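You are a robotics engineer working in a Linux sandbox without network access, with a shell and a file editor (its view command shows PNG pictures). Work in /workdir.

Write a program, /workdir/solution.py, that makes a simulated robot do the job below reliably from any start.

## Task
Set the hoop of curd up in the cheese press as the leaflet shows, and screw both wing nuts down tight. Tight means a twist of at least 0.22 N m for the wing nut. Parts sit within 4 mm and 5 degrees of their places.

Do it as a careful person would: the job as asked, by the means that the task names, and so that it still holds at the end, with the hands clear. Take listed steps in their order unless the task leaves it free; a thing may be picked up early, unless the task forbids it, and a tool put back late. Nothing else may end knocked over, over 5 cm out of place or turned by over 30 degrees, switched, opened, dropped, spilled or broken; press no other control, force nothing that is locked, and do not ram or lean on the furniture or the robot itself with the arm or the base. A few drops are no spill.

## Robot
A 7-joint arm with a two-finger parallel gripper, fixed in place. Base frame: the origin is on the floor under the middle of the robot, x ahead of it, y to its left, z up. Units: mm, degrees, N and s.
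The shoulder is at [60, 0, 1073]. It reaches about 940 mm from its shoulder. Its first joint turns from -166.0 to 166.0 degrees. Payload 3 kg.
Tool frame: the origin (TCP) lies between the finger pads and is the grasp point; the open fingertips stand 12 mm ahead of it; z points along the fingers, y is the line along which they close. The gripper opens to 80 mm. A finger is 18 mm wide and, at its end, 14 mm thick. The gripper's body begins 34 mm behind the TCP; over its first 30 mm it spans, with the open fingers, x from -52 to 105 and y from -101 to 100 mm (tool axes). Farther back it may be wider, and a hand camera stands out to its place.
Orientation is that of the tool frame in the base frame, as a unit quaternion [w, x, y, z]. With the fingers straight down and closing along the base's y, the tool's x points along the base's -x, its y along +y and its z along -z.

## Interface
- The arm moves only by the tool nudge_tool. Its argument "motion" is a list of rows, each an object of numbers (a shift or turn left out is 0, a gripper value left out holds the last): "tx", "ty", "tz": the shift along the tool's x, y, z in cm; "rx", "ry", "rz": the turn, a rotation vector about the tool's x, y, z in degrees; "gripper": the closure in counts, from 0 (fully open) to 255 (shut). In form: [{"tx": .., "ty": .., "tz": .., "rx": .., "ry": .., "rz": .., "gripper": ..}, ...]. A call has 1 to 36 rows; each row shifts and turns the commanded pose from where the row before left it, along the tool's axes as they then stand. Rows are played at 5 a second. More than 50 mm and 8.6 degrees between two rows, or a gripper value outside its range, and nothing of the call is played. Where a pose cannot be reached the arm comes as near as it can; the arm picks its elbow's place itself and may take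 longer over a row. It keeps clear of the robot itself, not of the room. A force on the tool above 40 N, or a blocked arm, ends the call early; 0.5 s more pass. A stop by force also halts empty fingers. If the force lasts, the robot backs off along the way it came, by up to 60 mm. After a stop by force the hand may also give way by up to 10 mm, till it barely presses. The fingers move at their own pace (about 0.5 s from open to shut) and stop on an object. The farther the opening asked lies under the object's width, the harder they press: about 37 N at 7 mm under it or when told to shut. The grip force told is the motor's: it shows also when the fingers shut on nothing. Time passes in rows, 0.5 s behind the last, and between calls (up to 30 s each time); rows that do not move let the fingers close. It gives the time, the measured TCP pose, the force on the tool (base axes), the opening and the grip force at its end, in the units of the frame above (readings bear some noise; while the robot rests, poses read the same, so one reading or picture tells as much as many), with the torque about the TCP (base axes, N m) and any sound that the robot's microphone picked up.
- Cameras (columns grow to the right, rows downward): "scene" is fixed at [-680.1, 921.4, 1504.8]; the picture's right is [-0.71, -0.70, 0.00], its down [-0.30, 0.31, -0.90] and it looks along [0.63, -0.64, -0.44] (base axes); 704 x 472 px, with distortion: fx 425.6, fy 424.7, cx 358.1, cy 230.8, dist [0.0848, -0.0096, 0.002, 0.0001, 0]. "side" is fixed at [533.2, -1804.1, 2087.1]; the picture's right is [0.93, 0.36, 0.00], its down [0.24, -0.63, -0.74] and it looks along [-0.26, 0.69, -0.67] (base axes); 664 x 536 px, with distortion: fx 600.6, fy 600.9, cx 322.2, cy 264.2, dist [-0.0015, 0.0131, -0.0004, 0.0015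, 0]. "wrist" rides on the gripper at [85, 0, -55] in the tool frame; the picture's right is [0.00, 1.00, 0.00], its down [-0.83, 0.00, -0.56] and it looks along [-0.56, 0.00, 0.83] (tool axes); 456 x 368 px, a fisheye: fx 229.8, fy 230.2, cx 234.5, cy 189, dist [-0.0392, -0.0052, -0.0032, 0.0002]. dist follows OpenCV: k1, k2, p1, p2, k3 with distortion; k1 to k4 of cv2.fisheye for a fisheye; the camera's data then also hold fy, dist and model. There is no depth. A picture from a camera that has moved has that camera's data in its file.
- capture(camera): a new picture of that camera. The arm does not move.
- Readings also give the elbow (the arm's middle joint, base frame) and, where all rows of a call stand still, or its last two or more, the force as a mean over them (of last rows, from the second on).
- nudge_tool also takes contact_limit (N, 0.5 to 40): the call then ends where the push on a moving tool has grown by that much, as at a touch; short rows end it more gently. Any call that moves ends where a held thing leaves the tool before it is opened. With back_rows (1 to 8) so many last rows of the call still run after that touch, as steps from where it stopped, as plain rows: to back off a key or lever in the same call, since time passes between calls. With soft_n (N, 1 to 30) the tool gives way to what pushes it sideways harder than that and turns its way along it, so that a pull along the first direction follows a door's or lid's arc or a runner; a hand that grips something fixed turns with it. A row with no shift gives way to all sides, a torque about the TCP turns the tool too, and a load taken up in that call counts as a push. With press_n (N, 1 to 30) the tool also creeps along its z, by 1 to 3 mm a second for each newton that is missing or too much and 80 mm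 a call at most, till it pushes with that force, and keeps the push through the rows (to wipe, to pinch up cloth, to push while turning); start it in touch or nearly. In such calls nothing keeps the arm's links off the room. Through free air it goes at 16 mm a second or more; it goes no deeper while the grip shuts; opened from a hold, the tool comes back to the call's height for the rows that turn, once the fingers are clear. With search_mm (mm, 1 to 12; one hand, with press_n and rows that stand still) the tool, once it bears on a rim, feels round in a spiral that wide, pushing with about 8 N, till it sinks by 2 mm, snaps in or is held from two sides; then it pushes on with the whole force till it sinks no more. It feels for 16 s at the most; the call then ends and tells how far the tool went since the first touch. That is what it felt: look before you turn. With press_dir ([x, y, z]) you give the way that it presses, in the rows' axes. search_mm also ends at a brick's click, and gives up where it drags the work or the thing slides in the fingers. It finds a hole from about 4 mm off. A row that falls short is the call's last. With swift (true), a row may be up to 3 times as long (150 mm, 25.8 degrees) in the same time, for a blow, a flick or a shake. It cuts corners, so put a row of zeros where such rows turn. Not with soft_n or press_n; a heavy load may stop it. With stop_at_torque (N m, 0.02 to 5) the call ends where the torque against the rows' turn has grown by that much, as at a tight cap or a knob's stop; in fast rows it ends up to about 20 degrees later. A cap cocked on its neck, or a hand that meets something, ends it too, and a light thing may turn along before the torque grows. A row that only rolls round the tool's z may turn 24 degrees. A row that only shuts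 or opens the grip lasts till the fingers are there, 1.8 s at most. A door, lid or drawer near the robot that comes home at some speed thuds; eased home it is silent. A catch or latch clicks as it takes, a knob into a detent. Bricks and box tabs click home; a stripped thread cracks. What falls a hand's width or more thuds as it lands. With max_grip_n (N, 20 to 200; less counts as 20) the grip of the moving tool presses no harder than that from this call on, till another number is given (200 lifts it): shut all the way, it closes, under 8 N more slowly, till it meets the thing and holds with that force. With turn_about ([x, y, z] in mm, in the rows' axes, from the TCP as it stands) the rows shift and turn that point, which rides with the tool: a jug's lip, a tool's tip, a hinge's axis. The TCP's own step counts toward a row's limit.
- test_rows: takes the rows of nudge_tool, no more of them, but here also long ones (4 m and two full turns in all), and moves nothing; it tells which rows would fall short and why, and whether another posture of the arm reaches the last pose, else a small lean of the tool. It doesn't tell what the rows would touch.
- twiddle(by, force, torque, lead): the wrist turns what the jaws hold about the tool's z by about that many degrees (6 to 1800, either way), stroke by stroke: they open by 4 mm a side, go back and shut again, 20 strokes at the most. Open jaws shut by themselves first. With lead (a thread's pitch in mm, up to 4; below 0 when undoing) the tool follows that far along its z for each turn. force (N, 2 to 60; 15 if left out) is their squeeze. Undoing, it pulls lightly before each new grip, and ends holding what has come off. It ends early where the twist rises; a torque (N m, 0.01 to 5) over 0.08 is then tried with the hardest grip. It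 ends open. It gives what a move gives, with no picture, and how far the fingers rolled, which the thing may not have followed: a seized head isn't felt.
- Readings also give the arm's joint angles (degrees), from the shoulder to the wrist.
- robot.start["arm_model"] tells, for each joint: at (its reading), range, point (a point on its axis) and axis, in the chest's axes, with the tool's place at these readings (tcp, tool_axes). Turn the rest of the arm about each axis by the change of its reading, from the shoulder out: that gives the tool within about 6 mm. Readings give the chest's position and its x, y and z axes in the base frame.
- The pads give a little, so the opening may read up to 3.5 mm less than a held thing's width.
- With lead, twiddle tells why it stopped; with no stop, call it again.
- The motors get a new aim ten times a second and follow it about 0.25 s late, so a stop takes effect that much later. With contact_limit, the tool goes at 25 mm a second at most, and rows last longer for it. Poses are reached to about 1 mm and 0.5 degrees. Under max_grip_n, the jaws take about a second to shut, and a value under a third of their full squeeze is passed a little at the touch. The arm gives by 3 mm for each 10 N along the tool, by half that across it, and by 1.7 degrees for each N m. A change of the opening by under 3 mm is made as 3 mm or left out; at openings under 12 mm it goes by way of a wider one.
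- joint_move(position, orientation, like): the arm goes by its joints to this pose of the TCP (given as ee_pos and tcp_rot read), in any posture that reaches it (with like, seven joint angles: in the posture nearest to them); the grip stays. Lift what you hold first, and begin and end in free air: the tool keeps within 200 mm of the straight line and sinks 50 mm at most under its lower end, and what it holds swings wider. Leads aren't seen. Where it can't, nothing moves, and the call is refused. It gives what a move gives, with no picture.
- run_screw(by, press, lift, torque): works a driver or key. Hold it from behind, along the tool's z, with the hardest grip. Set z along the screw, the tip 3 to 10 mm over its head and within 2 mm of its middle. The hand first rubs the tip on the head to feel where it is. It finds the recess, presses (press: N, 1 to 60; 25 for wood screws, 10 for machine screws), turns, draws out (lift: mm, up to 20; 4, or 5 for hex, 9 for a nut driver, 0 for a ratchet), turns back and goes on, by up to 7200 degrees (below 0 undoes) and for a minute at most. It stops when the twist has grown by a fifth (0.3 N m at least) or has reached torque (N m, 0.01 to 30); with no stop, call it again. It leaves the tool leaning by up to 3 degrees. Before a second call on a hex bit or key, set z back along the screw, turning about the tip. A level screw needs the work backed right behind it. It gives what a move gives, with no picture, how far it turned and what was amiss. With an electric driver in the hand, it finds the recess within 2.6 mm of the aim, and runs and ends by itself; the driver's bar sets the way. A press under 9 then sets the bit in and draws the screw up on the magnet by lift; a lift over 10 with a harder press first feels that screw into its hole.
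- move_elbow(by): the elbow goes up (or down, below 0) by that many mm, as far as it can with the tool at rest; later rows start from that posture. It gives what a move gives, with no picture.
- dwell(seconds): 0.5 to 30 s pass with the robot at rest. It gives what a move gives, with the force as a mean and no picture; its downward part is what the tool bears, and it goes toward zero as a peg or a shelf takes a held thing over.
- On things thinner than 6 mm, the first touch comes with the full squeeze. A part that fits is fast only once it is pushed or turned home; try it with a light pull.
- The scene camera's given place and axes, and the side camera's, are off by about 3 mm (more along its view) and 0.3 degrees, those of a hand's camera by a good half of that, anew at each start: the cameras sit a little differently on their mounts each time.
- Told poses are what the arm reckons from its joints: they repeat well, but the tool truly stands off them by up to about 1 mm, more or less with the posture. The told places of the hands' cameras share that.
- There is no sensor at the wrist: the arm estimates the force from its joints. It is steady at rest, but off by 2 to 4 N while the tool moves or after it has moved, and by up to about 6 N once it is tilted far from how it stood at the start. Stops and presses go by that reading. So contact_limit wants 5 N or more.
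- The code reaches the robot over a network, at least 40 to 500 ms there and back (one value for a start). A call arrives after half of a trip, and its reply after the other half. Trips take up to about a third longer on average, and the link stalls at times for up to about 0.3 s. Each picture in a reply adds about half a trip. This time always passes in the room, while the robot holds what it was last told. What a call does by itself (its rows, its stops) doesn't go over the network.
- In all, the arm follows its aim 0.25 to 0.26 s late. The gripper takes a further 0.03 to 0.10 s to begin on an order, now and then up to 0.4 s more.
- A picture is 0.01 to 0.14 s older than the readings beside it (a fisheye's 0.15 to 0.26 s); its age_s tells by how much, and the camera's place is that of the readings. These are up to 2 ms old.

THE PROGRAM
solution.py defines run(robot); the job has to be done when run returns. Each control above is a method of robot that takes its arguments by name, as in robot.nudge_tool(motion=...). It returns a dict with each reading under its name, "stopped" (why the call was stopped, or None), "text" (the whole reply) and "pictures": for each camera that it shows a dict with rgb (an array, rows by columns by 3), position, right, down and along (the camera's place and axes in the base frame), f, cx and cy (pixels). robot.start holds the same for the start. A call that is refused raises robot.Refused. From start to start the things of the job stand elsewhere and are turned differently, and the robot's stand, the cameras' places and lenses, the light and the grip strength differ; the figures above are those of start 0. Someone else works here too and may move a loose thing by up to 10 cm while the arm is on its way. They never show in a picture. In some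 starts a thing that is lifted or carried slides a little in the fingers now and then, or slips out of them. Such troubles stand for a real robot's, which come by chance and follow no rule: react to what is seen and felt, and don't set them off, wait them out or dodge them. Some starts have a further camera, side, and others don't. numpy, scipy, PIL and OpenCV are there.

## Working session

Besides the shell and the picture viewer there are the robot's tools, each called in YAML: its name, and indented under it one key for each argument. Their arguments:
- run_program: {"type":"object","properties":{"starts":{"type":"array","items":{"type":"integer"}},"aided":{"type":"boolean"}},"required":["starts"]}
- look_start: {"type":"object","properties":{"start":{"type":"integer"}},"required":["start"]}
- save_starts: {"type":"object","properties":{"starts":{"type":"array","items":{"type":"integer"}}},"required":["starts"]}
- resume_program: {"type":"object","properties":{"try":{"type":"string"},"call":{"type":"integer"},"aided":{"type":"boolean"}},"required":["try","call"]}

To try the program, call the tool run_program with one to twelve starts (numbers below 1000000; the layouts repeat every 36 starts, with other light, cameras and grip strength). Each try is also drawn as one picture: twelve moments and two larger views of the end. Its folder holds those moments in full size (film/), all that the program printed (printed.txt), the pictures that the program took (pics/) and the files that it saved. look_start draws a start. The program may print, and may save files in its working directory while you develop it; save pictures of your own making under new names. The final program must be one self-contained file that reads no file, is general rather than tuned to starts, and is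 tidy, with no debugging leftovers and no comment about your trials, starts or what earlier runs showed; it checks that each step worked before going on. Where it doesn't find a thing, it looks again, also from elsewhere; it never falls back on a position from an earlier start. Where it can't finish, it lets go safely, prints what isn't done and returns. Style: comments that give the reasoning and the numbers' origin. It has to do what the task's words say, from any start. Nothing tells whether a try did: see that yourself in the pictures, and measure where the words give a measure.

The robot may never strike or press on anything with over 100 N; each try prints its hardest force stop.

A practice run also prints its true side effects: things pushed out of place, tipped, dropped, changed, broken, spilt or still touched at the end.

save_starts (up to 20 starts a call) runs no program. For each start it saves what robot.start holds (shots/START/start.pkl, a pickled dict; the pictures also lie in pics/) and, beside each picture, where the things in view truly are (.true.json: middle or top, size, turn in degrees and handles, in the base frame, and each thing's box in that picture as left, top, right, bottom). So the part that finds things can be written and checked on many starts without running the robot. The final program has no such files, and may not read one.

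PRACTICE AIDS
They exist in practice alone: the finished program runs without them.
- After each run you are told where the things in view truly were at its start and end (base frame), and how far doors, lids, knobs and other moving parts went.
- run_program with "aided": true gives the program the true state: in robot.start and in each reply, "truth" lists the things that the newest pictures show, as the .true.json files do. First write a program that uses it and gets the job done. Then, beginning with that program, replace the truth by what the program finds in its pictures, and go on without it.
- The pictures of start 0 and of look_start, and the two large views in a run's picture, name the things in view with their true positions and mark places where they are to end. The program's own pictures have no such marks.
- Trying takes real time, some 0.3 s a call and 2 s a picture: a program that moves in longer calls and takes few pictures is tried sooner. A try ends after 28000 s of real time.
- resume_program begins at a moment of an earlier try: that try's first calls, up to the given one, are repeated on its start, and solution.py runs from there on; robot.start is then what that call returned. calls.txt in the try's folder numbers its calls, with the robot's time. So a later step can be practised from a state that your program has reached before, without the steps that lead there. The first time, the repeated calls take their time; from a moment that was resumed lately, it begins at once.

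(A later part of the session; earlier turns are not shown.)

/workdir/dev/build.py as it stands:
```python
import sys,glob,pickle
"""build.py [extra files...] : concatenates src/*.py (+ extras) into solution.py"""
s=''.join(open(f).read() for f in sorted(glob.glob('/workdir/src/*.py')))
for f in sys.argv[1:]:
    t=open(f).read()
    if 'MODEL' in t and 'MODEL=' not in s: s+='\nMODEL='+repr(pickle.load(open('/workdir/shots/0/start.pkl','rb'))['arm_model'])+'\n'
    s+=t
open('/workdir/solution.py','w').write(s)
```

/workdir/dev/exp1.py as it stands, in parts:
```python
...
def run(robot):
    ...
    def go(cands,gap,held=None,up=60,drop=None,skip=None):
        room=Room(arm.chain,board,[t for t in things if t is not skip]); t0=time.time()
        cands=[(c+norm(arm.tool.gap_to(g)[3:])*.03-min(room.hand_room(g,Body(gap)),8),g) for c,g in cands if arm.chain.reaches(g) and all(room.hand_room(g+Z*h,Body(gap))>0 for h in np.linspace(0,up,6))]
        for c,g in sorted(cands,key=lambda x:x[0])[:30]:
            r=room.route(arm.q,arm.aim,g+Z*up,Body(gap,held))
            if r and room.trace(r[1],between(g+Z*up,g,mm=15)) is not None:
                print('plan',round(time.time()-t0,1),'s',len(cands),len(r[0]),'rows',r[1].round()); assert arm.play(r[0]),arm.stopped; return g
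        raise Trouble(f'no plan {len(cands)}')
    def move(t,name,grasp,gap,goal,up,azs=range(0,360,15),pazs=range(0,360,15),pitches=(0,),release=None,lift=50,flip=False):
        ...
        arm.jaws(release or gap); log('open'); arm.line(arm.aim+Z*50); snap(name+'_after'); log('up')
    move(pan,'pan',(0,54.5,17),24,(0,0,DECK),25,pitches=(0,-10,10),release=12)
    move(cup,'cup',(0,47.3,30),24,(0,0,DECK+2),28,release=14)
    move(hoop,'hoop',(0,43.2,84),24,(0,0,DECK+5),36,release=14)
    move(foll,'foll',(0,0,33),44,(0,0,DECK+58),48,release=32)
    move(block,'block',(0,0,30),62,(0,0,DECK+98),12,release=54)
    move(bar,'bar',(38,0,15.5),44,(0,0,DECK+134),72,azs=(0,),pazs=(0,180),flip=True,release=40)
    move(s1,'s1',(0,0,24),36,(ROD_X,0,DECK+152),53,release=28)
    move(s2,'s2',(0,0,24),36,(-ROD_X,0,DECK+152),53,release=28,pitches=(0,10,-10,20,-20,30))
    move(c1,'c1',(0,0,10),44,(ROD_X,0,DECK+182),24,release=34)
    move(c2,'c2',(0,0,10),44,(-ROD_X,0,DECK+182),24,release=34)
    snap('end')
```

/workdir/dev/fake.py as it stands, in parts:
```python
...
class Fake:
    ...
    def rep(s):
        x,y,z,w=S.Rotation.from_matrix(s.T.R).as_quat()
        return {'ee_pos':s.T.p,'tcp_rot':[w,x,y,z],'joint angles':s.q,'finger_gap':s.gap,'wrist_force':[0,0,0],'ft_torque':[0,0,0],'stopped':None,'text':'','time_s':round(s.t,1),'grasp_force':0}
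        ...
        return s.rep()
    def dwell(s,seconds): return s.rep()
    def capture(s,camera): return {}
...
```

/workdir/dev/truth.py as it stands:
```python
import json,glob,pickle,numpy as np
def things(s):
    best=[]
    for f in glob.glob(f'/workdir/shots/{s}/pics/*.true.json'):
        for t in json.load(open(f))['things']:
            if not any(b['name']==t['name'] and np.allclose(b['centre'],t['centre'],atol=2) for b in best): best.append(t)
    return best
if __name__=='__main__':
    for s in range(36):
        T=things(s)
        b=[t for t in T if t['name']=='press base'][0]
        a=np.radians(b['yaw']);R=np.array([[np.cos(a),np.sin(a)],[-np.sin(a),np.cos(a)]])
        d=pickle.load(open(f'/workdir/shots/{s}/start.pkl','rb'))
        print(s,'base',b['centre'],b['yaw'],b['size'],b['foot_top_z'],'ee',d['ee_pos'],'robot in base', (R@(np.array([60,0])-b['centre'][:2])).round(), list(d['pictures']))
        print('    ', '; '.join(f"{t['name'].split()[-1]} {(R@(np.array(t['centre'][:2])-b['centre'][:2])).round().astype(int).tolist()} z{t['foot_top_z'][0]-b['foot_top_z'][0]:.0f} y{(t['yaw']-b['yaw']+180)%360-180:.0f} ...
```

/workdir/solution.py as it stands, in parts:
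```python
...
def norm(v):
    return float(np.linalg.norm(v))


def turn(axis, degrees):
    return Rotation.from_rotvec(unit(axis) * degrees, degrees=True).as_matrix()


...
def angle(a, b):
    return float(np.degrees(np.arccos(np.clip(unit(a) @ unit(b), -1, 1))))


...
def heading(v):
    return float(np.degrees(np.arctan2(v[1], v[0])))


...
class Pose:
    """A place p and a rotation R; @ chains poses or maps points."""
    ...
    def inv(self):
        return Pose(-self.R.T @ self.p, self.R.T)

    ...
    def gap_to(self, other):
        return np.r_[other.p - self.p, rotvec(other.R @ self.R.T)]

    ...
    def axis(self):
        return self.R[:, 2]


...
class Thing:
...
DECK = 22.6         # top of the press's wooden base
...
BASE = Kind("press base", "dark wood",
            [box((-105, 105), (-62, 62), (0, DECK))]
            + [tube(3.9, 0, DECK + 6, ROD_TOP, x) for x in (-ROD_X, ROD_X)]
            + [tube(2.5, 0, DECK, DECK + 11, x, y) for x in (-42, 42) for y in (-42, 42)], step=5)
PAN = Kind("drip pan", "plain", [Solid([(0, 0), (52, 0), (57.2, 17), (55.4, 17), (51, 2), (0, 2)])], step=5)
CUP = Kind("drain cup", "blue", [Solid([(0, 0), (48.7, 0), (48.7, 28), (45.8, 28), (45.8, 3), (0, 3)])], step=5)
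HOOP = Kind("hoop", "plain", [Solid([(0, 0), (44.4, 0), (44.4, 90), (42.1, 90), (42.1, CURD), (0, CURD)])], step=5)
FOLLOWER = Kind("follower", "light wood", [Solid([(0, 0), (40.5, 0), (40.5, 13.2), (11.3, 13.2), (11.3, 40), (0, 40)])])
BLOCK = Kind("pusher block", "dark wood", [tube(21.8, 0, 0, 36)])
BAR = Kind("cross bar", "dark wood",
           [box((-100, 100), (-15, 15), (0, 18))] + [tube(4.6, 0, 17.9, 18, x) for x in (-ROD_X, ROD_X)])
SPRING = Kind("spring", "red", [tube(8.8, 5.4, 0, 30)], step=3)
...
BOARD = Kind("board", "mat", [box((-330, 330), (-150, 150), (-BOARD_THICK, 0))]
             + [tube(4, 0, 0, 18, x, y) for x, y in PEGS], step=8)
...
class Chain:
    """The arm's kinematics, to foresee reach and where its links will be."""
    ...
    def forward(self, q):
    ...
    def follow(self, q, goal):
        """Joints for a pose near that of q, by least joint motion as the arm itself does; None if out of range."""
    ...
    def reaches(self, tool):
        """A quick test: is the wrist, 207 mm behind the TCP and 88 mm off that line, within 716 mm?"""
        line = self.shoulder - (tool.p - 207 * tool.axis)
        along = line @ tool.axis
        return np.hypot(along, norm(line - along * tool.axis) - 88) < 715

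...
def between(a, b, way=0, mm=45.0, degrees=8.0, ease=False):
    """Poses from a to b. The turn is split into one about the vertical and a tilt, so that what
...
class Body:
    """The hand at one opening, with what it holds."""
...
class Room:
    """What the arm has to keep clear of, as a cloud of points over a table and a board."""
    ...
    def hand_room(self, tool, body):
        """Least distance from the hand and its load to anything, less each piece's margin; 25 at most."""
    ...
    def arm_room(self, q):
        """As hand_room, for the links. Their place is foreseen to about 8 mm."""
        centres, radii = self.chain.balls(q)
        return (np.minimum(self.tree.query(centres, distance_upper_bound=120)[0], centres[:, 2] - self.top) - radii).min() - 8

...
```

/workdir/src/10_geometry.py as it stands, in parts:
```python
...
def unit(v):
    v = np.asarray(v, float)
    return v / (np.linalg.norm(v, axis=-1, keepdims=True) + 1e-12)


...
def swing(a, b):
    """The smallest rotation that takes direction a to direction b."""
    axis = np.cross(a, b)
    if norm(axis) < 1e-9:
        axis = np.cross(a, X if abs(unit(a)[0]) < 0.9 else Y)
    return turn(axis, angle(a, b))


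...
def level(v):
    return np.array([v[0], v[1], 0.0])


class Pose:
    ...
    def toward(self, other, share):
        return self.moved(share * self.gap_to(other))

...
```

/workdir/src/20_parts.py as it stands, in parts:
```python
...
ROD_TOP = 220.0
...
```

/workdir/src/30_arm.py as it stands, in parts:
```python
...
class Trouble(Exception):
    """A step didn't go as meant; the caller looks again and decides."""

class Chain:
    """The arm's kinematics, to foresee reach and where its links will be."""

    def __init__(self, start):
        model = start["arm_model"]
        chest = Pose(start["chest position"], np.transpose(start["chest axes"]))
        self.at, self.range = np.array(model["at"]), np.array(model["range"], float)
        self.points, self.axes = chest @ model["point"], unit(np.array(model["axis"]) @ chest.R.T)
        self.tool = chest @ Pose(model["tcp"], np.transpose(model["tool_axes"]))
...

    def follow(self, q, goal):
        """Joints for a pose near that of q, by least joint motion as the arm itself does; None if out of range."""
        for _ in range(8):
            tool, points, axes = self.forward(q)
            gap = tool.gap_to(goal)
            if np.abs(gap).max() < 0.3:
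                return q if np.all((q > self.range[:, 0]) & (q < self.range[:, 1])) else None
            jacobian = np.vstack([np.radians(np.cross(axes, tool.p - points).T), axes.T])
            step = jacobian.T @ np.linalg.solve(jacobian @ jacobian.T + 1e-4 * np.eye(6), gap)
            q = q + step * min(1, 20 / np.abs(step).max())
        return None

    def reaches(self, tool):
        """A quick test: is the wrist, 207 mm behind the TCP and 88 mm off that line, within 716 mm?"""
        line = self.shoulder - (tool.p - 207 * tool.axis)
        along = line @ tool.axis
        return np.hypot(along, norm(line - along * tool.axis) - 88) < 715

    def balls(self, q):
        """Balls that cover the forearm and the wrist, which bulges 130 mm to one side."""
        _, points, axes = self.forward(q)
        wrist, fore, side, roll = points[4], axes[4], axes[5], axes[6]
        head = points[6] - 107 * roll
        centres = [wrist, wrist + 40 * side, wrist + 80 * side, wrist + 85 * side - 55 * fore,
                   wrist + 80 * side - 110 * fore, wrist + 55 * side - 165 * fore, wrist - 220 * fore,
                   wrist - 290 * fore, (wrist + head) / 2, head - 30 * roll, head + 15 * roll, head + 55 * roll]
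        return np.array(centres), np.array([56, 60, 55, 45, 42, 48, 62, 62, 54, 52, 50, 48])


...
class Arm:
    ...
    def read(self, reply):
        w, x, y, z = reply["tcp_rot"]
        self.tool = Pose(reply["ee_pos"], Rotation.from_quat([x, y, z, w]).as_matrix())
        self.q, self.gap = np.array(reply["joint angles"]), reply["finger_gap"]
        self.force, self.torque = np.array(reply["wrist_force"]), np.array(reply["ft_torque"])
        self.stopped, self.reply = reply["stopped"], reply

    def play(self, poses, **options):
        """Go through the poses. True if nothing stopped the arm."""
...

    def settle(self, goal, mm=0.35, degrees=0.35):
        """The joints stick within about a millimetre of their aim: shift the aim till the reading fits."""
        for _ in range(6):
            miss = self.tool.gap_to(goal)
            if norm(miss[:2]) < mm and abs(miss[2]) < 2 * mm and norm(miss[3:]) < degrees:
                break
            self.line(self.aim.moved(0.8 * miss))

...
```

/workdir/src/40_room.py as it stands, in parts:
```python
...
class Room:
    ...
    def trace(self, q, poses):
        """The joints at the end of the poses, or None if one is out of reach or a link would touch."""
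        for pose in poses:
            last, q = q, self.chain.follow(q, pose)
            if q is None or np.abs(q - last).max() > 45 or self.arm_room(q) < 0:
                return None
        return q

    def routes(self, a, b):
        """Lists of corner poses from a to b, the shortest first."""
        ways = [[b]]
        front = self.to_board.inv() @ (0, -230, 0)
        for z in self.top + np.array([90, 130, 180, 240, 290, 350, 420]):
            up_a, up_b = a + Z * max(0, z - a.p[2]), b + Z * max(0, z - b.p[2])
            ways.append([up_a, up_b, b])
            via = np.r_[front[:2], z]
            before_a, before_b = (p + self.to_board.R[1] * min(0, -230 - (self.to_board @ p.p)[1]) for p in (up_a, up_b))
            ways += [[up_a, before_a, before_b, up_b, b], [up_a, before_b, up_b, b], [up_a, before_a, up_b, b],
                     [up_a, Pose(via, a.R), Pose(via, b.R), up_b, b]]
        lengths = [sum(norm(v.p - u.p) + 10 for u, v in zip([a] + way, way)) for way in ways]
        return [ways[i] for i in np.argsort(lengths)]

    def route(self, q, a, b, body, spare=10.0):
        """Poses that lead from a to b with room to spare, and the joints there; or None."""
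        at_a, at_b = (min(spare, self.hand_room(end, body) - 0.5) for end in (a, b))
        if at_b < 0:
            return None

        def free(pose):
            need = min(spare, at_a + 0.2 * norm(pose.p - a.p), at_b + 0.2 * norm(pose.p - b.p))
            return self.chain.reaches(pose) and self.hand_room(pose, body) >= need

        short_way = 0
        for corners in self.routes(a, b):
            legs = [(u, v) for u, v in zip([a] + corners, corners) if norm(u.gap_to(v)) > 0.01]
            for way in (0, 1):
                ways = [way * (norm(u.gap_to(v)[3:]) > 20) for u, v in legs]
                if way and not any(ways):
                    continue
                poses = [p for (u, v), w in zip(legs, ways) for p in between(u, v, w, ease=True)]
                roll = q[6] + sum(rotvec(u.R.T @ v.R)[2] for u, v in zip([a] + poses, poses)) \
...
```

```bash
cd /workdir; cat > dev/feas.py <<'E'
import sys; sys.path.insert(0,'/workdir'); sys.path.insert(0,'/workdir/dev')
from solution import *
from truth import things
DOWN=np.diag([-1.,1,-1])
for s in [0,20,11,5,8,29,33,3,7,14]:
  st=pickle.load(open(f'/workdir/shots/{s}/start.pkl','rb')); ch=Chain(st); T=things(s)
  b=[t for t in T if t['name']=='press base'][0]
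  base=Thing(BASE,Pose(b['centre'][:2]+[752],turn(Z,b['yaw']))); board=Thing(BOARD,base.pose@Pose((0,-40,0)))
  sp=min([t for t in T if t['name']=='press spring'],key=lambda t:norm(np.array(t['centre'])-base.pose@(82,50,0)))
  sp=Thing(SPRING,Pose(sp['centre'][:2]+[752]))
  stack=[Thing(k,base.pose+Z*(DECK+z)) for k,z in((PAN,0),(CUP,2),(HOOP,5),(FOLLOWER,58),(BLOCK,98),(BAR,134))]
  for nm,extra in (('early',[]),('late',stack)):
    room=Room(ch,board,[base,sp]+extra); o=[];nh=0
    for a in range(0,360,15):
      for p in (0,10,-10,20,-20,30,40,50):
       for r in (0,15,-15):
        g=sp.pose@Pose((0,0,24),turn(Z,a-45)@DOWN@turn(Y,p)@turn(X,r))
        if not ch.reaches(g): continue
        rh=min(room.hand_room(g+d,Body(32)) for d in (0*Z,Z*15,-g.axis*30,-g.axis*60))
        if rh<0: continue
        nh+=1; best=-99
        for q3 in (0,40,-40):
          az=heading(g.p-ch.shoulder); q=np.array([az-q3*.7,40,q3,90,0,50,0.]); q[6]=(az-heading(-g.R[:,0])+225)%360-225
          a0=ch.forward(q)[0]
          for w in between(a0,g,mm=100,degrees=20):
            if q is not None: q=ch.follow(q,w)
          if q is not None: best=max(best,room.arm_room(q))
        if best>0: o.append((abs(p)+abs(r),a,p,r,round(rh),round(best)))
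    print(s,(base.pose.inv()@sp.pose.p).round(),nm,nh,len(o),[x[1:] for x in sorted(o)[:5]],'| r=0:',[x[1:] for x in sorted(o) if x[3]==0][:2])
E
time python3 dev/feas.py
```

```text
0 [114.  90.   0.] early 47 10 [(75, 20, 0, 4, 19), (90, 20, 0, 7, 18), (105, 20, 0, 6, 12), (105, 10, -15, 3, 5), (60, 20, -15, 2, 12)] | r=0: [(75, 20, 0, 4, 19), (90, 20, 0, 7, 18)]
0 [114.  90.   0.] late 18 6 [(105, 20, 0, 6, 12), (105, 10, -15, 3, 5), (75, 20, -15, 2, 22), (75, 20, 15, 1, 25), (90, 20, -15, 2, 29)] | r=0: [(105, 20, 0, 6, 12)]
20 [105.  96.   0.] early 30 3 [(90, 10, -15, 3, 4), (105, 10, -15, 2, 11), (60, 20, -15, 2, 15)] | r=0: []
20 [105.  96.   0.] late 12 2 [(90, 10, -15, 3, 4), (105, 10, -15, 2, 11)] | r=0: []
11 [153.  92.   0.] early 68 2 [(315, 40, 0, 4, 2), (315, 50, 0, 4, 32)] | r=0: [(315, 40, 0, 4, 2), (315, 50, 0, 4, 32)]
11 [153.  92.   0.] late 41 2 [(315, 40, 0, 4, 2), (315, 50, 0, 4, 27)] | r=0: [(315, 40, 0, 4, 2), (315, 50, 0, 4, 27)]
5 [156.  98.   0.] early 89 19 [(75, 10, 0, 7, 3), (90, 10, 0, 7, 1), (90, 0, -15, 3, 1), (105, 0, -15, 3, 10), (75, 20, 0, 2, 29)] | r=0: [(75, 10, 0, 7, 3), (90, 10, 0, 7, 1)]
5 [156.  98.   0.] late 62 19 [(75, 10, 0, 7, 3), (90, 10, 0, 7, 1), (90, 0, -15, 3, 1), (105, 0, -15, 3, 10), (75, 20, 0, 2, 29)] | r=0: [(75, 10, 0, 7, 3), (90, 10, 0, 7, 1)]
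8 [146.  73.   0.] early 88 15 [(210, 10, 15, 3, 1), (225, 10, 15, 3, 3), (345, 30, 0, 0, 9), (45, 20, -15, 2, 12), (225, -20, 15, 2, 12)] | r=0: [(345, 30, 0, 0, 9), (330, 40, 0, 7, 24)]
8 [146.  73.   0.] late 63 12 [(345, 30, 0, 0, 9), (225, -20, 15, 2, 12), (330, 40, 0, 7, 24), (0, 30, -15, 2, 7), (15, 30, -15, 2, 21)] | r=0: [(345, 30, 0, 0, 9), (330, 40, 0, 7, 24)]
29 [147.  48.   0.] early 85 27 [(180, 0, 15, 3, 3), (45, -10, -15, 3, 8), (150, -10, 15, 1, 7), (165, -10, 15, 3, 3), (210, 10, 15, 2, 1)] | r=0: [(315, 30, 0, 2, 0), (330, 30, 0, 7, 2)]
29 [147.  48.   0.] late 49 16 [(165, -10, 15, 2, 2), (315, 30, 0, 2, 0), (330, 30, 0, 7, 2), (345, 30, 0, 7, 8), (150, -20, 15, 0, 8)] | r=0: [(315, 30, 0, 2, 0), (330, 30, 0, 7, 2)]
33 [154.  72.   0.] early 108 20 [(75, 10, -15, 3, 4), (330, 30, 0, 7, 5), (30, 20, -15, 2, 12), (45, 20, -15, 2, 19), (210, -20, 15, 2, 12)] | r=0: [(330, 30, 0, 7, 5), (330, 40, 0, 7, 34)]
33 [154.  72.   0.] late 73 18 [(75, 10, -15, 3, 4), (330, 30, 0, 7, 5), (45, 20, -15, 2, 19), (210, -20, 15, 2, 12), (225, -20, 15, 2, 19)] | r=0: [(330, 30, 0, 7, 5), (330, 40, 0, 7, 34)]
3 [144.  42.   0.] early 154 59 [(195, 0, 15, 3, 4), (150, -10, 15, 1, 4), (165, -10, 15, 3, 5), (330, 10, -15, 1, 4), (0, 30, 0, 7, 19)] | r=0: [(0, 30, 0, 7, 19), (15, 30, 0, 3, 25)]
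3 [144.  42.   0.] late 103 43 [(0, 30, 0, 7, 19), (75, 30, 0, 5, 26), (90, 30, 0, 1, 16), (345, 30, 0, 7, 10), (60, 20, -15, 2, 8)] | r=0: [(0, 30, 0, 7, 19), (75, 30, 0, 5, 26)]
7 [134. -15.   0.] early 75 55 [(15, 10, 0, 4, 8), (30, 10, 0, 3, 3), (150, -10, 0, 2, 20), (165, -10, 0, 3, 20), (180, -10, 0, 1, 14)] | r=0: [(15, 10, 0, 4, 8), (30, 10, 0, 3, 3)]
7 [134. -15.   0.] late 38 28 [(180, -10, 0, 1, 4), (150, -20, 0, 3, 27), (165, -20, 0, 7, 16), (180, -20, 0, 7, 6), (15, 10, -15, 3, 19)] | r=0: [(180, -10, 0, 1, 4), (150, -20, 0, 3, 27)]
14 [140.  17.   0.] early 106 47 [(135, -10, 0, 1, 17), (150, -10, 0, 7, 21), (165, -10, 0, 5, 19), (330, 10, 0, 7, 8), (345, 10, 0, 5, 19)] | r=0: [(135, -10, 0, 1, 17), (150, -10, 0, 7, 21)]
14 [140.  17.   0.] late 64 30 [(150, -10, 0, 2, 7), (165, -10, 0, 4, 10), (330, 10, 0, 2, 7), (135, -20, 0, 4, 21), (150, -20, 0, 7, 29)] | r=0: [(150, -10, 0, 2, 7), (165, -10, 0, 4, 10)]
real	2m3.222s
user	2m1.934s
sys	0m0.513s
```

```bash
cd /workdir; python3 - <<'E'
s=open('src/30_arm.py').read()
a=s.index('class Chain:'); b=s.index('    def follow(')
s=s[:a]+'''def spin(axis, degrees):
    """Rotations about x, y or z (0, 1, 2) for one angle or an array of them."""
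    t = np.radians(degrees)
    R = np.zeros(np.shape(t) + (3, 3))
    i, j = (axis + 1) % 3, (axis + 2) % 3
    R[..., axis, axis], R[..., i, i], R[..., j, j], R[..., j, i], R[..., i, j] = 1, np.cos(t), np.cos(t), np.sin(t), -np.sin(t)
    return R


class Chain:
    """The arm's kinematics, to foresee its reach and where its links will be.

    The links' lengths are those of arm_model, written for the arm stretched straight up."""

    UPPER, FORE, HAND = np.array([82.5, 0, 316]), np.array([-82.5, 0, 384]), np.array([-88, 0, 207])

    def __init__(self, start):
        model = start["arm_model"]
        self.shoulder = np.add(start["chest position"], model["point"][0])
        self.range = np.array(model["range"]) + [4, -4]
        # The elbow is straight at 27 degrees, and an arm that has passed that point doesn't come back.
        self.range[3, 0] = 36

    def forward(self, q):
        """The tool's pose, and a point on each joint's axis and that axis."""
        R, p, points, axes = np.eye(3), self.shoulder, np.empty((7, 3)), np.empty((7, 3))
        for i, link in enumerate((None, None, self.UPPER, self.FORE, None, self.HAND, None)):
            points[i], axes[i] = p, R[:, 2 - i % 2]
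            R = R @ spin(2 - i % 2, q[i])
            p = p if link is None else p + R @ link
        return Pose(p, R), points, axes

    def allowed(self, q):
        return np.all((q > self.range[:, 0]) & (q < self.range[:, 1]), axis=-1)

    def postures(self, tool):
        """Elbow-up joint angles for a pose, in closed form for every 6 degrees of the last joint."""
        q7 = np.arange(self.range[6, 0] + 3, self.range[6, 1], 6.0)
        V = tool.R @ spin(2, -q7)
        e = np.einsum("nij,ni->nj", V, self.shoulder - tool.p + V @ self.HAND)    # wrist to shoulder
        a, b = norm(self.UPPER), norm(self.FORE)
        with np.errstate(invalid="ignore"):
            q4 = angle(self.UPPER, self.FORE) + np.degrees(np.arccos(((e ** 2).sum(1) - a * a - b * b) / (2 * a * b)))
            d = -self.FORE - spin(1, -q4) @ self.UPPER      # the same line in the forearm's axes
            q6 = np.degrees(np.arctan2(e[:, 0], -e[:, 2]) - np.arccos(-d[:, 2] / np.hypot(e[:, 0], e[:, 2])))
        f = np.einsum("nij,nj->ni", spin(1, q6), e)
        q5 = (np.degrees(np.arctan2(d[:, 1], d[:, 0]) - np.arctan2(f[:, 1], f[:, 0])) + 180) % 360 - 180
        U = V @ spin(1, -q6) @ spin(2, -q5) @ spin(1, -q4)
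        side = np.sign(-U[:, 2, 0])
        q123 = np.degrees([np.arctan2(side * U[:, 1, 2], side * U[:, 0, 2]), side * np.arccos(np.clip(U[:, 2, 2], -1, 1)),
                           np.arctan2(side * U[:, 2, 1], -side * U[:, 2, 0])])
        q = np.c_[q123.T, q4, q5, q6, q7]
        return q[self.allowed(q) & (np.abs(q[:, 2]) < 75) & (np.abs(q[:, 4]) < 130)]

'''+s[b:]
s=s.replace("return q if np.all((q > self.range[:, 0]) & (q < self.range[:, 1])) else None","return q if self.allowed(q) else None")
s=s.replace('''        """A quick test: is the wrist, 207 mm behind the TCP and 88 mm off that line, within 716 mm?"""
        line = self.shoulder - (tool.p - 207 * tool.axis)
        along = line @ tool.axis
        return np.hypot(along, norm(line - along * tool.axis) - 88) < 715''','''        """A quick test: can the wrist lie within the 717 mm that the bent elbow allows?"""
        line = self.shoulder - (tool.p - self.HAND[2] * tool.axis)
        along = line @ tool.axis
        return np.hypot(along, norm(line - along * tool.axis) + self.HAND[0]) < 717''')
s=s.replace("head = points[6] - 107 * roll","head = points[6] - self.HAND[2] * roll")
open('src/30_arm.py','w').write(s)
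E
python3 dev/build.py; python3 -c "
from solution import *
import pickle,time
for s in (0,4,24):
  st=pickle.load(open(f'shots/{s}/start.pkl','rb')); ch=Chain(st); q=np.array(st['joint angles']); T=ch.forward(q)[0]; print(T.p,st['ee_pos'],q)
for q in ([30,40,10,90,-20,50,-30.],[30,70,10,45,-20,5,-160.],[30,70,0,45,0,-15,-180.],[30,20,-40,130,30,20,50.]):
  T=ch.forward(np.array(q))[0]; t=time.time(); Q=ch.postures(T); t=time.time()-t; print(q,len(Q),t,max([norm(ch.forward(x)[0].gap_to(T)) for x in Q]+[0])); print(Q.round()[::2])
"
```

```text
[ 375.86252876  124.36986263 1094.50592128] [375.8, 124.5, 1095.0] [ 28.8 -39.4  -6.5 151.3  -4.3  67.9  25.4]
[  -8.79616736  446.20711698 1038.62362742] [-9.3, 446.3, 1039.0] [ 51.  -20.5  45.8 138.9  17.5  57.   85.2]
[ 383.211595   -296.92237919 1033.21039013] [383.2, -297.4, 1033.5] [  7.1 -23.8 -47.7 141.3 -20.8  57.1 -26.4]
[30, 40, 10, 90, -20, 50, -30.0] 11 0.000438690185546875 3.465141635666568e-12
[[ 87.  68. -69.  87.  59.  66. -70.]
 [ 74.  50. -45.  89.  31.  53. -58.]
 [ 57.  42. -23.  90.   8.  48. -46.]
 [ 37.  39.   1.  90. -13.  49. -34.]
 [ 15.  44.  29.  89. -36.  54. -22.]
 [ -6.  63.  64.  86. -68.  72. -10.]]
[30, 70, 10, 45, -20, 5, -160.0] 11 0.00026535987854003906 2.1601026679620343e-12
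[[  50.   75.  -31.   39.   61.   12. -202.]
 [  42.   70.   -9.   44.   28.    6. -190.]
 [  37.   69.   -1.   46.    8.    4. -178.]
 [  32.   69.    6.   46.  -10.    4. -166.]
 [  27.   71.   15.   44.  -31.    6. -154.]
 [  18.   78.   42.   38.  -68.   14. -142.]]
[30, 70, 0, 45, 0, -15, -180.0] 12 0.00023794174194335938 1.976537960507662e-12
[[  29.   71.    9.   44.   14.  -15. -202.]
 [  29.   70.    4.   45.    6.  -15. -190.]
 [  30.   70.   -1.   45.   -1.  -15. -178.]
 [  31.   70.   -6.   44.   -9.  -15. -166.]
 [  31.   71.  -11.   43.  -17.  -15. -154.]
 [  31.   72.  -15.   40.  -25.  -14. -142.]]
[30, 20, -40, 130, 30, 20, 50.0] 15 0.0002319812774658203 3.997048649815599e-12
[[ 60.  47. -73. 125.  71.  42.  26.]
 [ 46.  28. -56. 128.  48.  26.  38.]
 [ 30.  20. -40. 130.  30.  20.  50.]
 [ 11.  16. -22. 131.  13.  17.  62.]
 [-12.  15.  -0. 131.  -3.  17.  74.]
 [-36.  16.  22. 131. -20.  18.  86.]
 [-57.  21.  42. 129. -37.  22.  98.]
 [-74.  31.  60. 127. -56.  30. 110.]]
```

```bash
cd /workdir; cat >> src/40_room.py <<'E'

    def posture(self, tool):
        """The joint angles that suit a pose best and their cost, or None."""
        limits = self.chain.range
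        costs = [(0.06 * abs(q[2]) - 0.4 * min(room, 15) + 0.15 * max(0, 20 - np.minimum(q - limits[:, 0], limits[:, 1] - q).min()), q)
                 for q in self.chain.postures(tool) for room in [self.arm_room(q)] if room > 0]
        return min(costs, key=lambda c: c[0], default=None)

    def hub(self, pose):
        """An upright pose in free air before the press, 70 mm higher than the rods, turned like pose."""
        x = np.clip((self.to_board @ pose.p)[0], -120, 120)
        return Pose(self.to_board.inv() @ (x, -150, ROD_TOP + 70), swing(pose.axis, -Z) @ pose.R)

    def plan(self, q, start, legs, body):
        """How to get to legs[0] such that the straight moves through the other legs work too.

        Returns a list of steps (lists of poses, or joint angles to swing to), or None. The arm's own
        choice of elbow is tried first; an empty hand may also change its posture at the hub."""
        onward = [p for u, v in zip(legs, legs[1:]) for p in between(u, v, mm=20)]
        direct = self.route(q, start, legs[0], body)
        end = direct and self.trace(direct[1], onward)
        if end is not None and (abs(end[2]) < 45 or body.load is not None):
            return [direct[0]]
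        best = self.posture(legs[-1]) if body.load is None else None
        q_there = best and self.trace(best[1], ([legs[0]] + onward)[::-1])
        back = q_there is not None and self.route(q_there, legs[0], self.hub(legs[0]), body)
        out = back and self.route(q, start, self.hub(start), body)
        if out:
            return [out[0], back[1], back[0][-2::-1] + [legs[0]]]
        return None if end is None else [direct[0]]
E
python3 - <<'E'
s=open('/workdir/src/30_arm.py').read()
s=s.replace('''    def settle(self''','''    def travel(self, steps):
        """Carry out a plan of Room.plan."""
        for step in steps:
            if isinstance(step, list):
                done = self.play(step)
            else:
                goal = self.chain.forward(step)[0]
                x, y, z, w = Rotation.from_matrix(goal.R).as_quat().tolist()
                try:
                    self.read(self.robot.joint_move(position=goal.p.tolist(), orientation=[w, x, y, z], like=step.tolist()))
                except self.robot.Refused as refusal:
                    raise Trouble(f"no change of posture: {refusal}") from None
                done = not self.stopped
                self.aim = goal if done else self.tool
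            if not done:
                raise Trouble(f"stopped on the way: {self.stopped or 'out of reach'}")

    def settle(self''')
open('/workdir/src/30_arm.py','w').write(s)
s=open('/workdir/dev/exp1.py').read()
s=s.replace('''            r=room.route(arm.q,arm.aim,g+Z*up,Body(gap,held))
            if r and room.trace(r[1],between(g+Z*up,g,mm=15)) is not None:
                print('plan',round(time.time()-t0,1),'s',len(cands),len(r[0]),'rows',r[1].round()); assert arm.play(r[0]),arm.stopped; return g''','''            r=room.posture(g) and room.plan(arm.q,arm.aim,[g+Z*up,g],Body(gap,held))
            if r:
                t0=time.time()-t0; arm.travel(r); print('plan',round(t0,1),'s',len(cands),[len(x) for x in r],arm.q.round(),r[1].round() if len(r)>1 else ''); return g''')
s=s.replace("move(s2,'s2',(0,0,24),36","move(s2,'s2',(0,0,24),30").replace("pitches=(0,10,-10,20,-20,30))","pitches=(0,10,-10,15,20,25,-20,30),azs=range(0,360,7))")
open('/workdir/dev/exp1.py','w').write(s)
s=open('/workdir/dev/fake.py').read()
s=s.replace("    def dwell(","    def joint_move(s,position,orientation,like):\n        s.q=np.array(like); s.T=s.a.chain.forward(s.q)[0]; return s.rep()\n    def dwell(")
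open('/workdir/dev/fake.py','w').write(s)
E
python3 dev/build.py dev/exp1.py; time python3 dev/fake.py 0 2>&1| grep -E "^plan|Error|Trouble" | tail -21
```

```text
plan 0.8 s 18 [19] [ 58.  54.  14.  73. -14.  55.  74.] 
plan 1.4 s 10 [29] [ 29.  30.  23. 122. -22.  32. -52.] 
plan 0.4 s 18 [13] [ 37.  19.  36. 137. -24.  29. -28.] 
plan 0.4 s 10 [14] [ 20.  31.  32. 120. -28.  36. -48.] 
plan 0.4 s 24 [17] [ 44.  35.  41. 107. -30.  50. -19.] 
plan 0.3 s 12 [16] [  7.  28.  47. 119. -29.  45. -48.] 
plan 0.5 s 24 [18] [ -2.  49.  37.  90. -34.  53. -73.] 
plan 0.4 s 12 [18] [ 10.  32.  45. 110. -29.  50. -35.] 
plan 0.4 s 24 [17] [-12.  38.  35. 108. -31.  43. -64.] 
plan 0.3 s 12 [19] [  9.  32.  46. 110. -30.  51. -35.] 
plan 0.2 s 1 [13] [-10.  25.  49. 139. -40.  30. -63.] 
plan 0.5 s 2 [17] [ -6.  30.  61. 107. -30.  61. -68.] 
plan 0.3 s 16 [16] [-22.  36.  48. 122. -42.  40. -80.] 
plan 0.3 s 24 [13] [-11.  29.  62. 107. -29.  62. -72.] 
plan 7.7 s 14 [6, 7, 13] [ 40.  59.   6.  58. -12.  82. -16.] [ 34. -18.   5. 143.   2.  55. -26.]
    raise Trouble(f'no plan {len(cands)}')
solution.Trouble: no plan 24
real	0m42.355s
user	0m40.968s
sys	0m0.188s
```

```bash
cd /workdir; sed -i "s/        raise Trouble(f'no plan {len(cands)}')/        pickle.dump((room,arm.q,arm.aim,cands,gap,held,up),open('np.pkl','wb')); raise Trouble(f'no plan {len(cands)}')/" dev/exp1.py; python3 dev/build.py dev/exp1.py; python3 dev/fake.py 0 >/dev/null 2>&1; python3 -c "
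from solution import *
room,q,aim,cands,gap,held,up=pickle.load(open('/tmp/f/np.pkl','rb')); B=Body(gap,held)
print(room.hand_room(aim,B),room.arm_room(q),q)
for h in (20,50,100,150,200,250): 
    e=room.trace(q,between(aim,aim+Z*h)); print(h,room.hand_room(aim+Z*h,B),e)
for c,g in cands[:4]: print(room.hand_room(g+Z*up,B),room.posture(g))
"
```

```text
6.0453531546096375 36.25154682927423 [ 39.72324493  60.31839144   5.92339106  58.05509912 -11.83643529
  81.06638275 -15.64337032]
20 16.466432259390658 [ 39.67282856  58.45840814   6.02772515  58.44084011 -11.72766351
  82.53394351 -15.80343962]
50 25.0 [ 39.66601036  56.22453795   6.15139744  57.99849323 -11.55962764
  85.18841714 -16.12179557]
100 25.0 [ 39.77112741  53.34439708   6.2908714   55.76262672 -11.31072648
  90.25335856 -16.75392698]
150 25.0 [ 40.10487358  52.03079908   6.2977106   50.77027196 -11.15696166
  96.4822808  -17.57217918]
200 25.0 [ 40.88656585  53.62759107   6.03797661  40.61117426 -11.21148359
 104.91479688 -18.78471677]
250 25.0 None
4.746612162745742 (np.float64(-5.933431891977704), array([56.12028573, 31.59225208, -1.10946847, 89.59215435, 12.90953176,
       75.39008667, 32.        ]))
4.747382048635902 (np.float64(-5.89783278364562), array([57.67964624, 33.33151831, -1.70278694, 86.32349948,  8.81117403,
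       79.0170508 , 20.        ]))
4.747382048635848 (np.float64(-5.893711654087827), array([59.03123115, 34.36083038, -1.77147243, 84.39325329,  4.25203288,
       81.04838967,  8.        ]))
4.746612162745758 (np.float64(-5.904945604223809), array([60.28997535, 34.54092336, -1.58423993, 84.05798213, -0.53404362,
       81.361402  , -4.        ]))
```

```bash
cd /workdir; python3 - <<'E'
s=open('src/30_arm.py').read()
a=s.index('    def reaches('); b=s.index('    def balls(')
s=s[:a]+'''    def stretch(self, tool):
        """How near the wrist can be to the shoulder for this pose."""
        line = self.shoulder - (tool.p - self.HAND[2] * tool.axis)
        along = line @ tool.axis
        return np.hypot(along, norm(line - along * tool.axis) + self.HAND[0])

    def reaches(self, tool):
        return self.stretch(tool) < 717     # the span of the arm with the elbow at its limit

'''+s[b:]
open('src/30_arm.py','w').write(s)
s=open('src/40_room.py').read()
a=s.index('    def routes('); b=s.index('    def route(')
s=s[:a]+'''    def rise(self, pose, z):
        """Corners that lead up to height z, drawing in toward the shoulder if the arm is stretched."""
        up = top = pose + Z * max(0, z - pose.p[2])
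        while self.chain.stretch(top) > max(708, self.chain.stretch(pose)):
            top = top + 10 * unit(level(self.chain.shoulder - top.p))
        return [top] if top is up else [pose.toward(up, 0.5), top]

    def routes(self, a, b):
        """Lists of corner poses from a to b, the shortest first: over the top, or round the press's front."""
        def in_front(pose):
            return pose + self.to_board.R[1] * min(0, -130 - (self.to_board @ pose.p)[1])

        ways = [[b]]
        for z in self.top + np.array([90, 130, 180, 240, 270, 310, 360, 420]):
            up, down = self.rise(a, z), self.rise(b, z)[::-1] + [b]
            out, back = in_front(up[-1]), in_front(down[0])
            via = self.to_board.inv() @ (0, -200, z - self.top)
            ways += [up + middle + down for middle in ([], [out], [back], [out, back], [Pose(via, a.R), Pose(via, b.R)])]
        lengths = [sum(norm(v.p - u.p) + 10 for u, v in zip([a] + way, way)) for way in ways]
        return [ways[i] for i in np.argsort(lengths)]

'''+s[b:]
s=s.replace("short_way","failed")
open('src/40_room.py','w').write(s)
E
python3 dev/build.py dev/exp1.py; time python3 dev/fake.py 0 2>&1| grep -E "^plan|Error|Trouble" | tail -7
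```

```text
plan 0.4 s 24 [13] [ -9.  28.  60. 107. -28.  61. -73.] 
plan 8.7 s 14 [20] [ 26.  64.  32.  57. -34.  86.  -7.] 
plan 0.4 s 24 [15] [ 28.  39.  43.  80. -24.  91.  10.] 
plan 0.5 s 24 [15] [ -5.  29.  35. 124. -29.  35. -24.] 
plan 0.4 s 24 [12] [ -0.  24.  48. 108. -21.  57. -18.] 
plan 0.4 s 11 [8] [ -3.  29.  38. 126. -32.  35. -17.] 
plan 0.4 s 24 [14] [ 13.  30.  52. 103. -27.  60.   0.] 
real	0m18.487s
user	0m17.510s
sys	0m0.245s
```

```bash
cd /workdir && ls -la . src dev runs && wc -l src/*.py dev/*.py
```

```text
.:
total 76
drwxr-xr-x  9 agent agent  4096 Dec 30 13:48 .
drwxr-xr-x 22 root  root   4096 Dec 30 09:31 ..
drwxr-xr-x  2 agent agent  4096 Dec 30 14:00 dev
drwxr-xr-x  2 agent agent  4096 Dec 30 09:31 pics
drwxr-xr-x  5 agent agent  4096 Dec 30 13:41 runs
drwxr-xr-x 38 agent agent  4096 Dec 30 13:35 shots
-rw-r--r--  1 agent agent 33348 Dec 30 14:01 solution.py
drwxr-xr-x  2 agent agent  4096 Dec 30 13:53 src
drwxr-xr-x  3 agent agent  4096 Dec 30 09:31 start0
drwxr-xr-x  2 agent agent  4096 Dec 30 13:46 view

dev:
total 60
drwxr-xr-x 2 agent agent 4096 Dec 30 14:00 .
drwxr-xr-x 9 agent agent 4096 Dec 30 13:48 ..
-rw-r--r-- 1 agent agent  410 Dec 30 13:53 build.py
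-rw-r--r-- 1 agent agent 1025 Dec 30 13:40 cam.py
-rw-r--r-- 1 agent agent 4035 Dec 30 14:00 exp1.py
-rw-r--r-- 1 agent agent 1406 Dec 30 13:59 fake.py
-rw-r--r-- 1 agent agent 1714 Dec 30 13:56 feas.py
-rw-r--r-- 1 agent agent 1654 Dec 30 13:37 lib0.py
-rw-r--r-- 1 agent agent 2572 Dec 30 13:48 m1.py
-rw-r--r-- 1 agent agent 2448 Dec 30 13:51 m2.py
-rw-r--r-- 1 agent agent 4175 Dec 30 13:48 meas.py
-rw-r--r-- 1 agent agent 1014 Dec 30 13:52 nulls.py
-rw-r--r-- 1 agent agent 1550 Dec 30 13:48 par0.pkl
-rw-r--r-- 1 agent agent 1060 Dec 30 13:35 truth.py

runs:
total 20
drwxr-xr-x 5 agent agent 4096 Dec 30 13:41 .
drwxr-xr-x 9 agent agent 4096 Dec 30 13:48 ..
drwxr-xr-x 3 agent agent 4096 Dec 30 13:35 003_start3
drwxr-xr-x 4 agent agent 4096 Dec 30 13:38 004_start3
drwxr-xr-x 4 agent agent 4096 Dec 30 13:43 005_start0

src:
total 48
drwxr-xr-x 2 agent agent 4096 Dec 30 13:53 .
drwxr-xr-x 9 agent agent 4096 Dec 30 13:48 ..
-rw-r--r-- 1 agent agent 8205 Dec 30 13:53 10_geometry.py
-rw-r--r-- 1 agent agent 3120 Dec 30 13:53 20_parts.py
-rw-r--r-- 1 agent agent 8660 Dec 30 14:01 30_arm.py
-rw-r--r-- 1 agent agent 8615 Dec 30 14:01 40_room.py
  191 src/10_geometry.py
   59 src/20_parts.py
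  176 src/30_arm.py
  160 src/40_room.py
    8 dev/build.py
   18 dev/cam.py
   49 dev/exp1.py
   24 dev/fake.py
   29 dev/feas.py
   32 dev/lib0.py
   22 dev/m1.py
   36 dev/m2.py
   73 dev/meas.py
   17 dev/nulls.py
   15 dev/truth.py
  909 total
```

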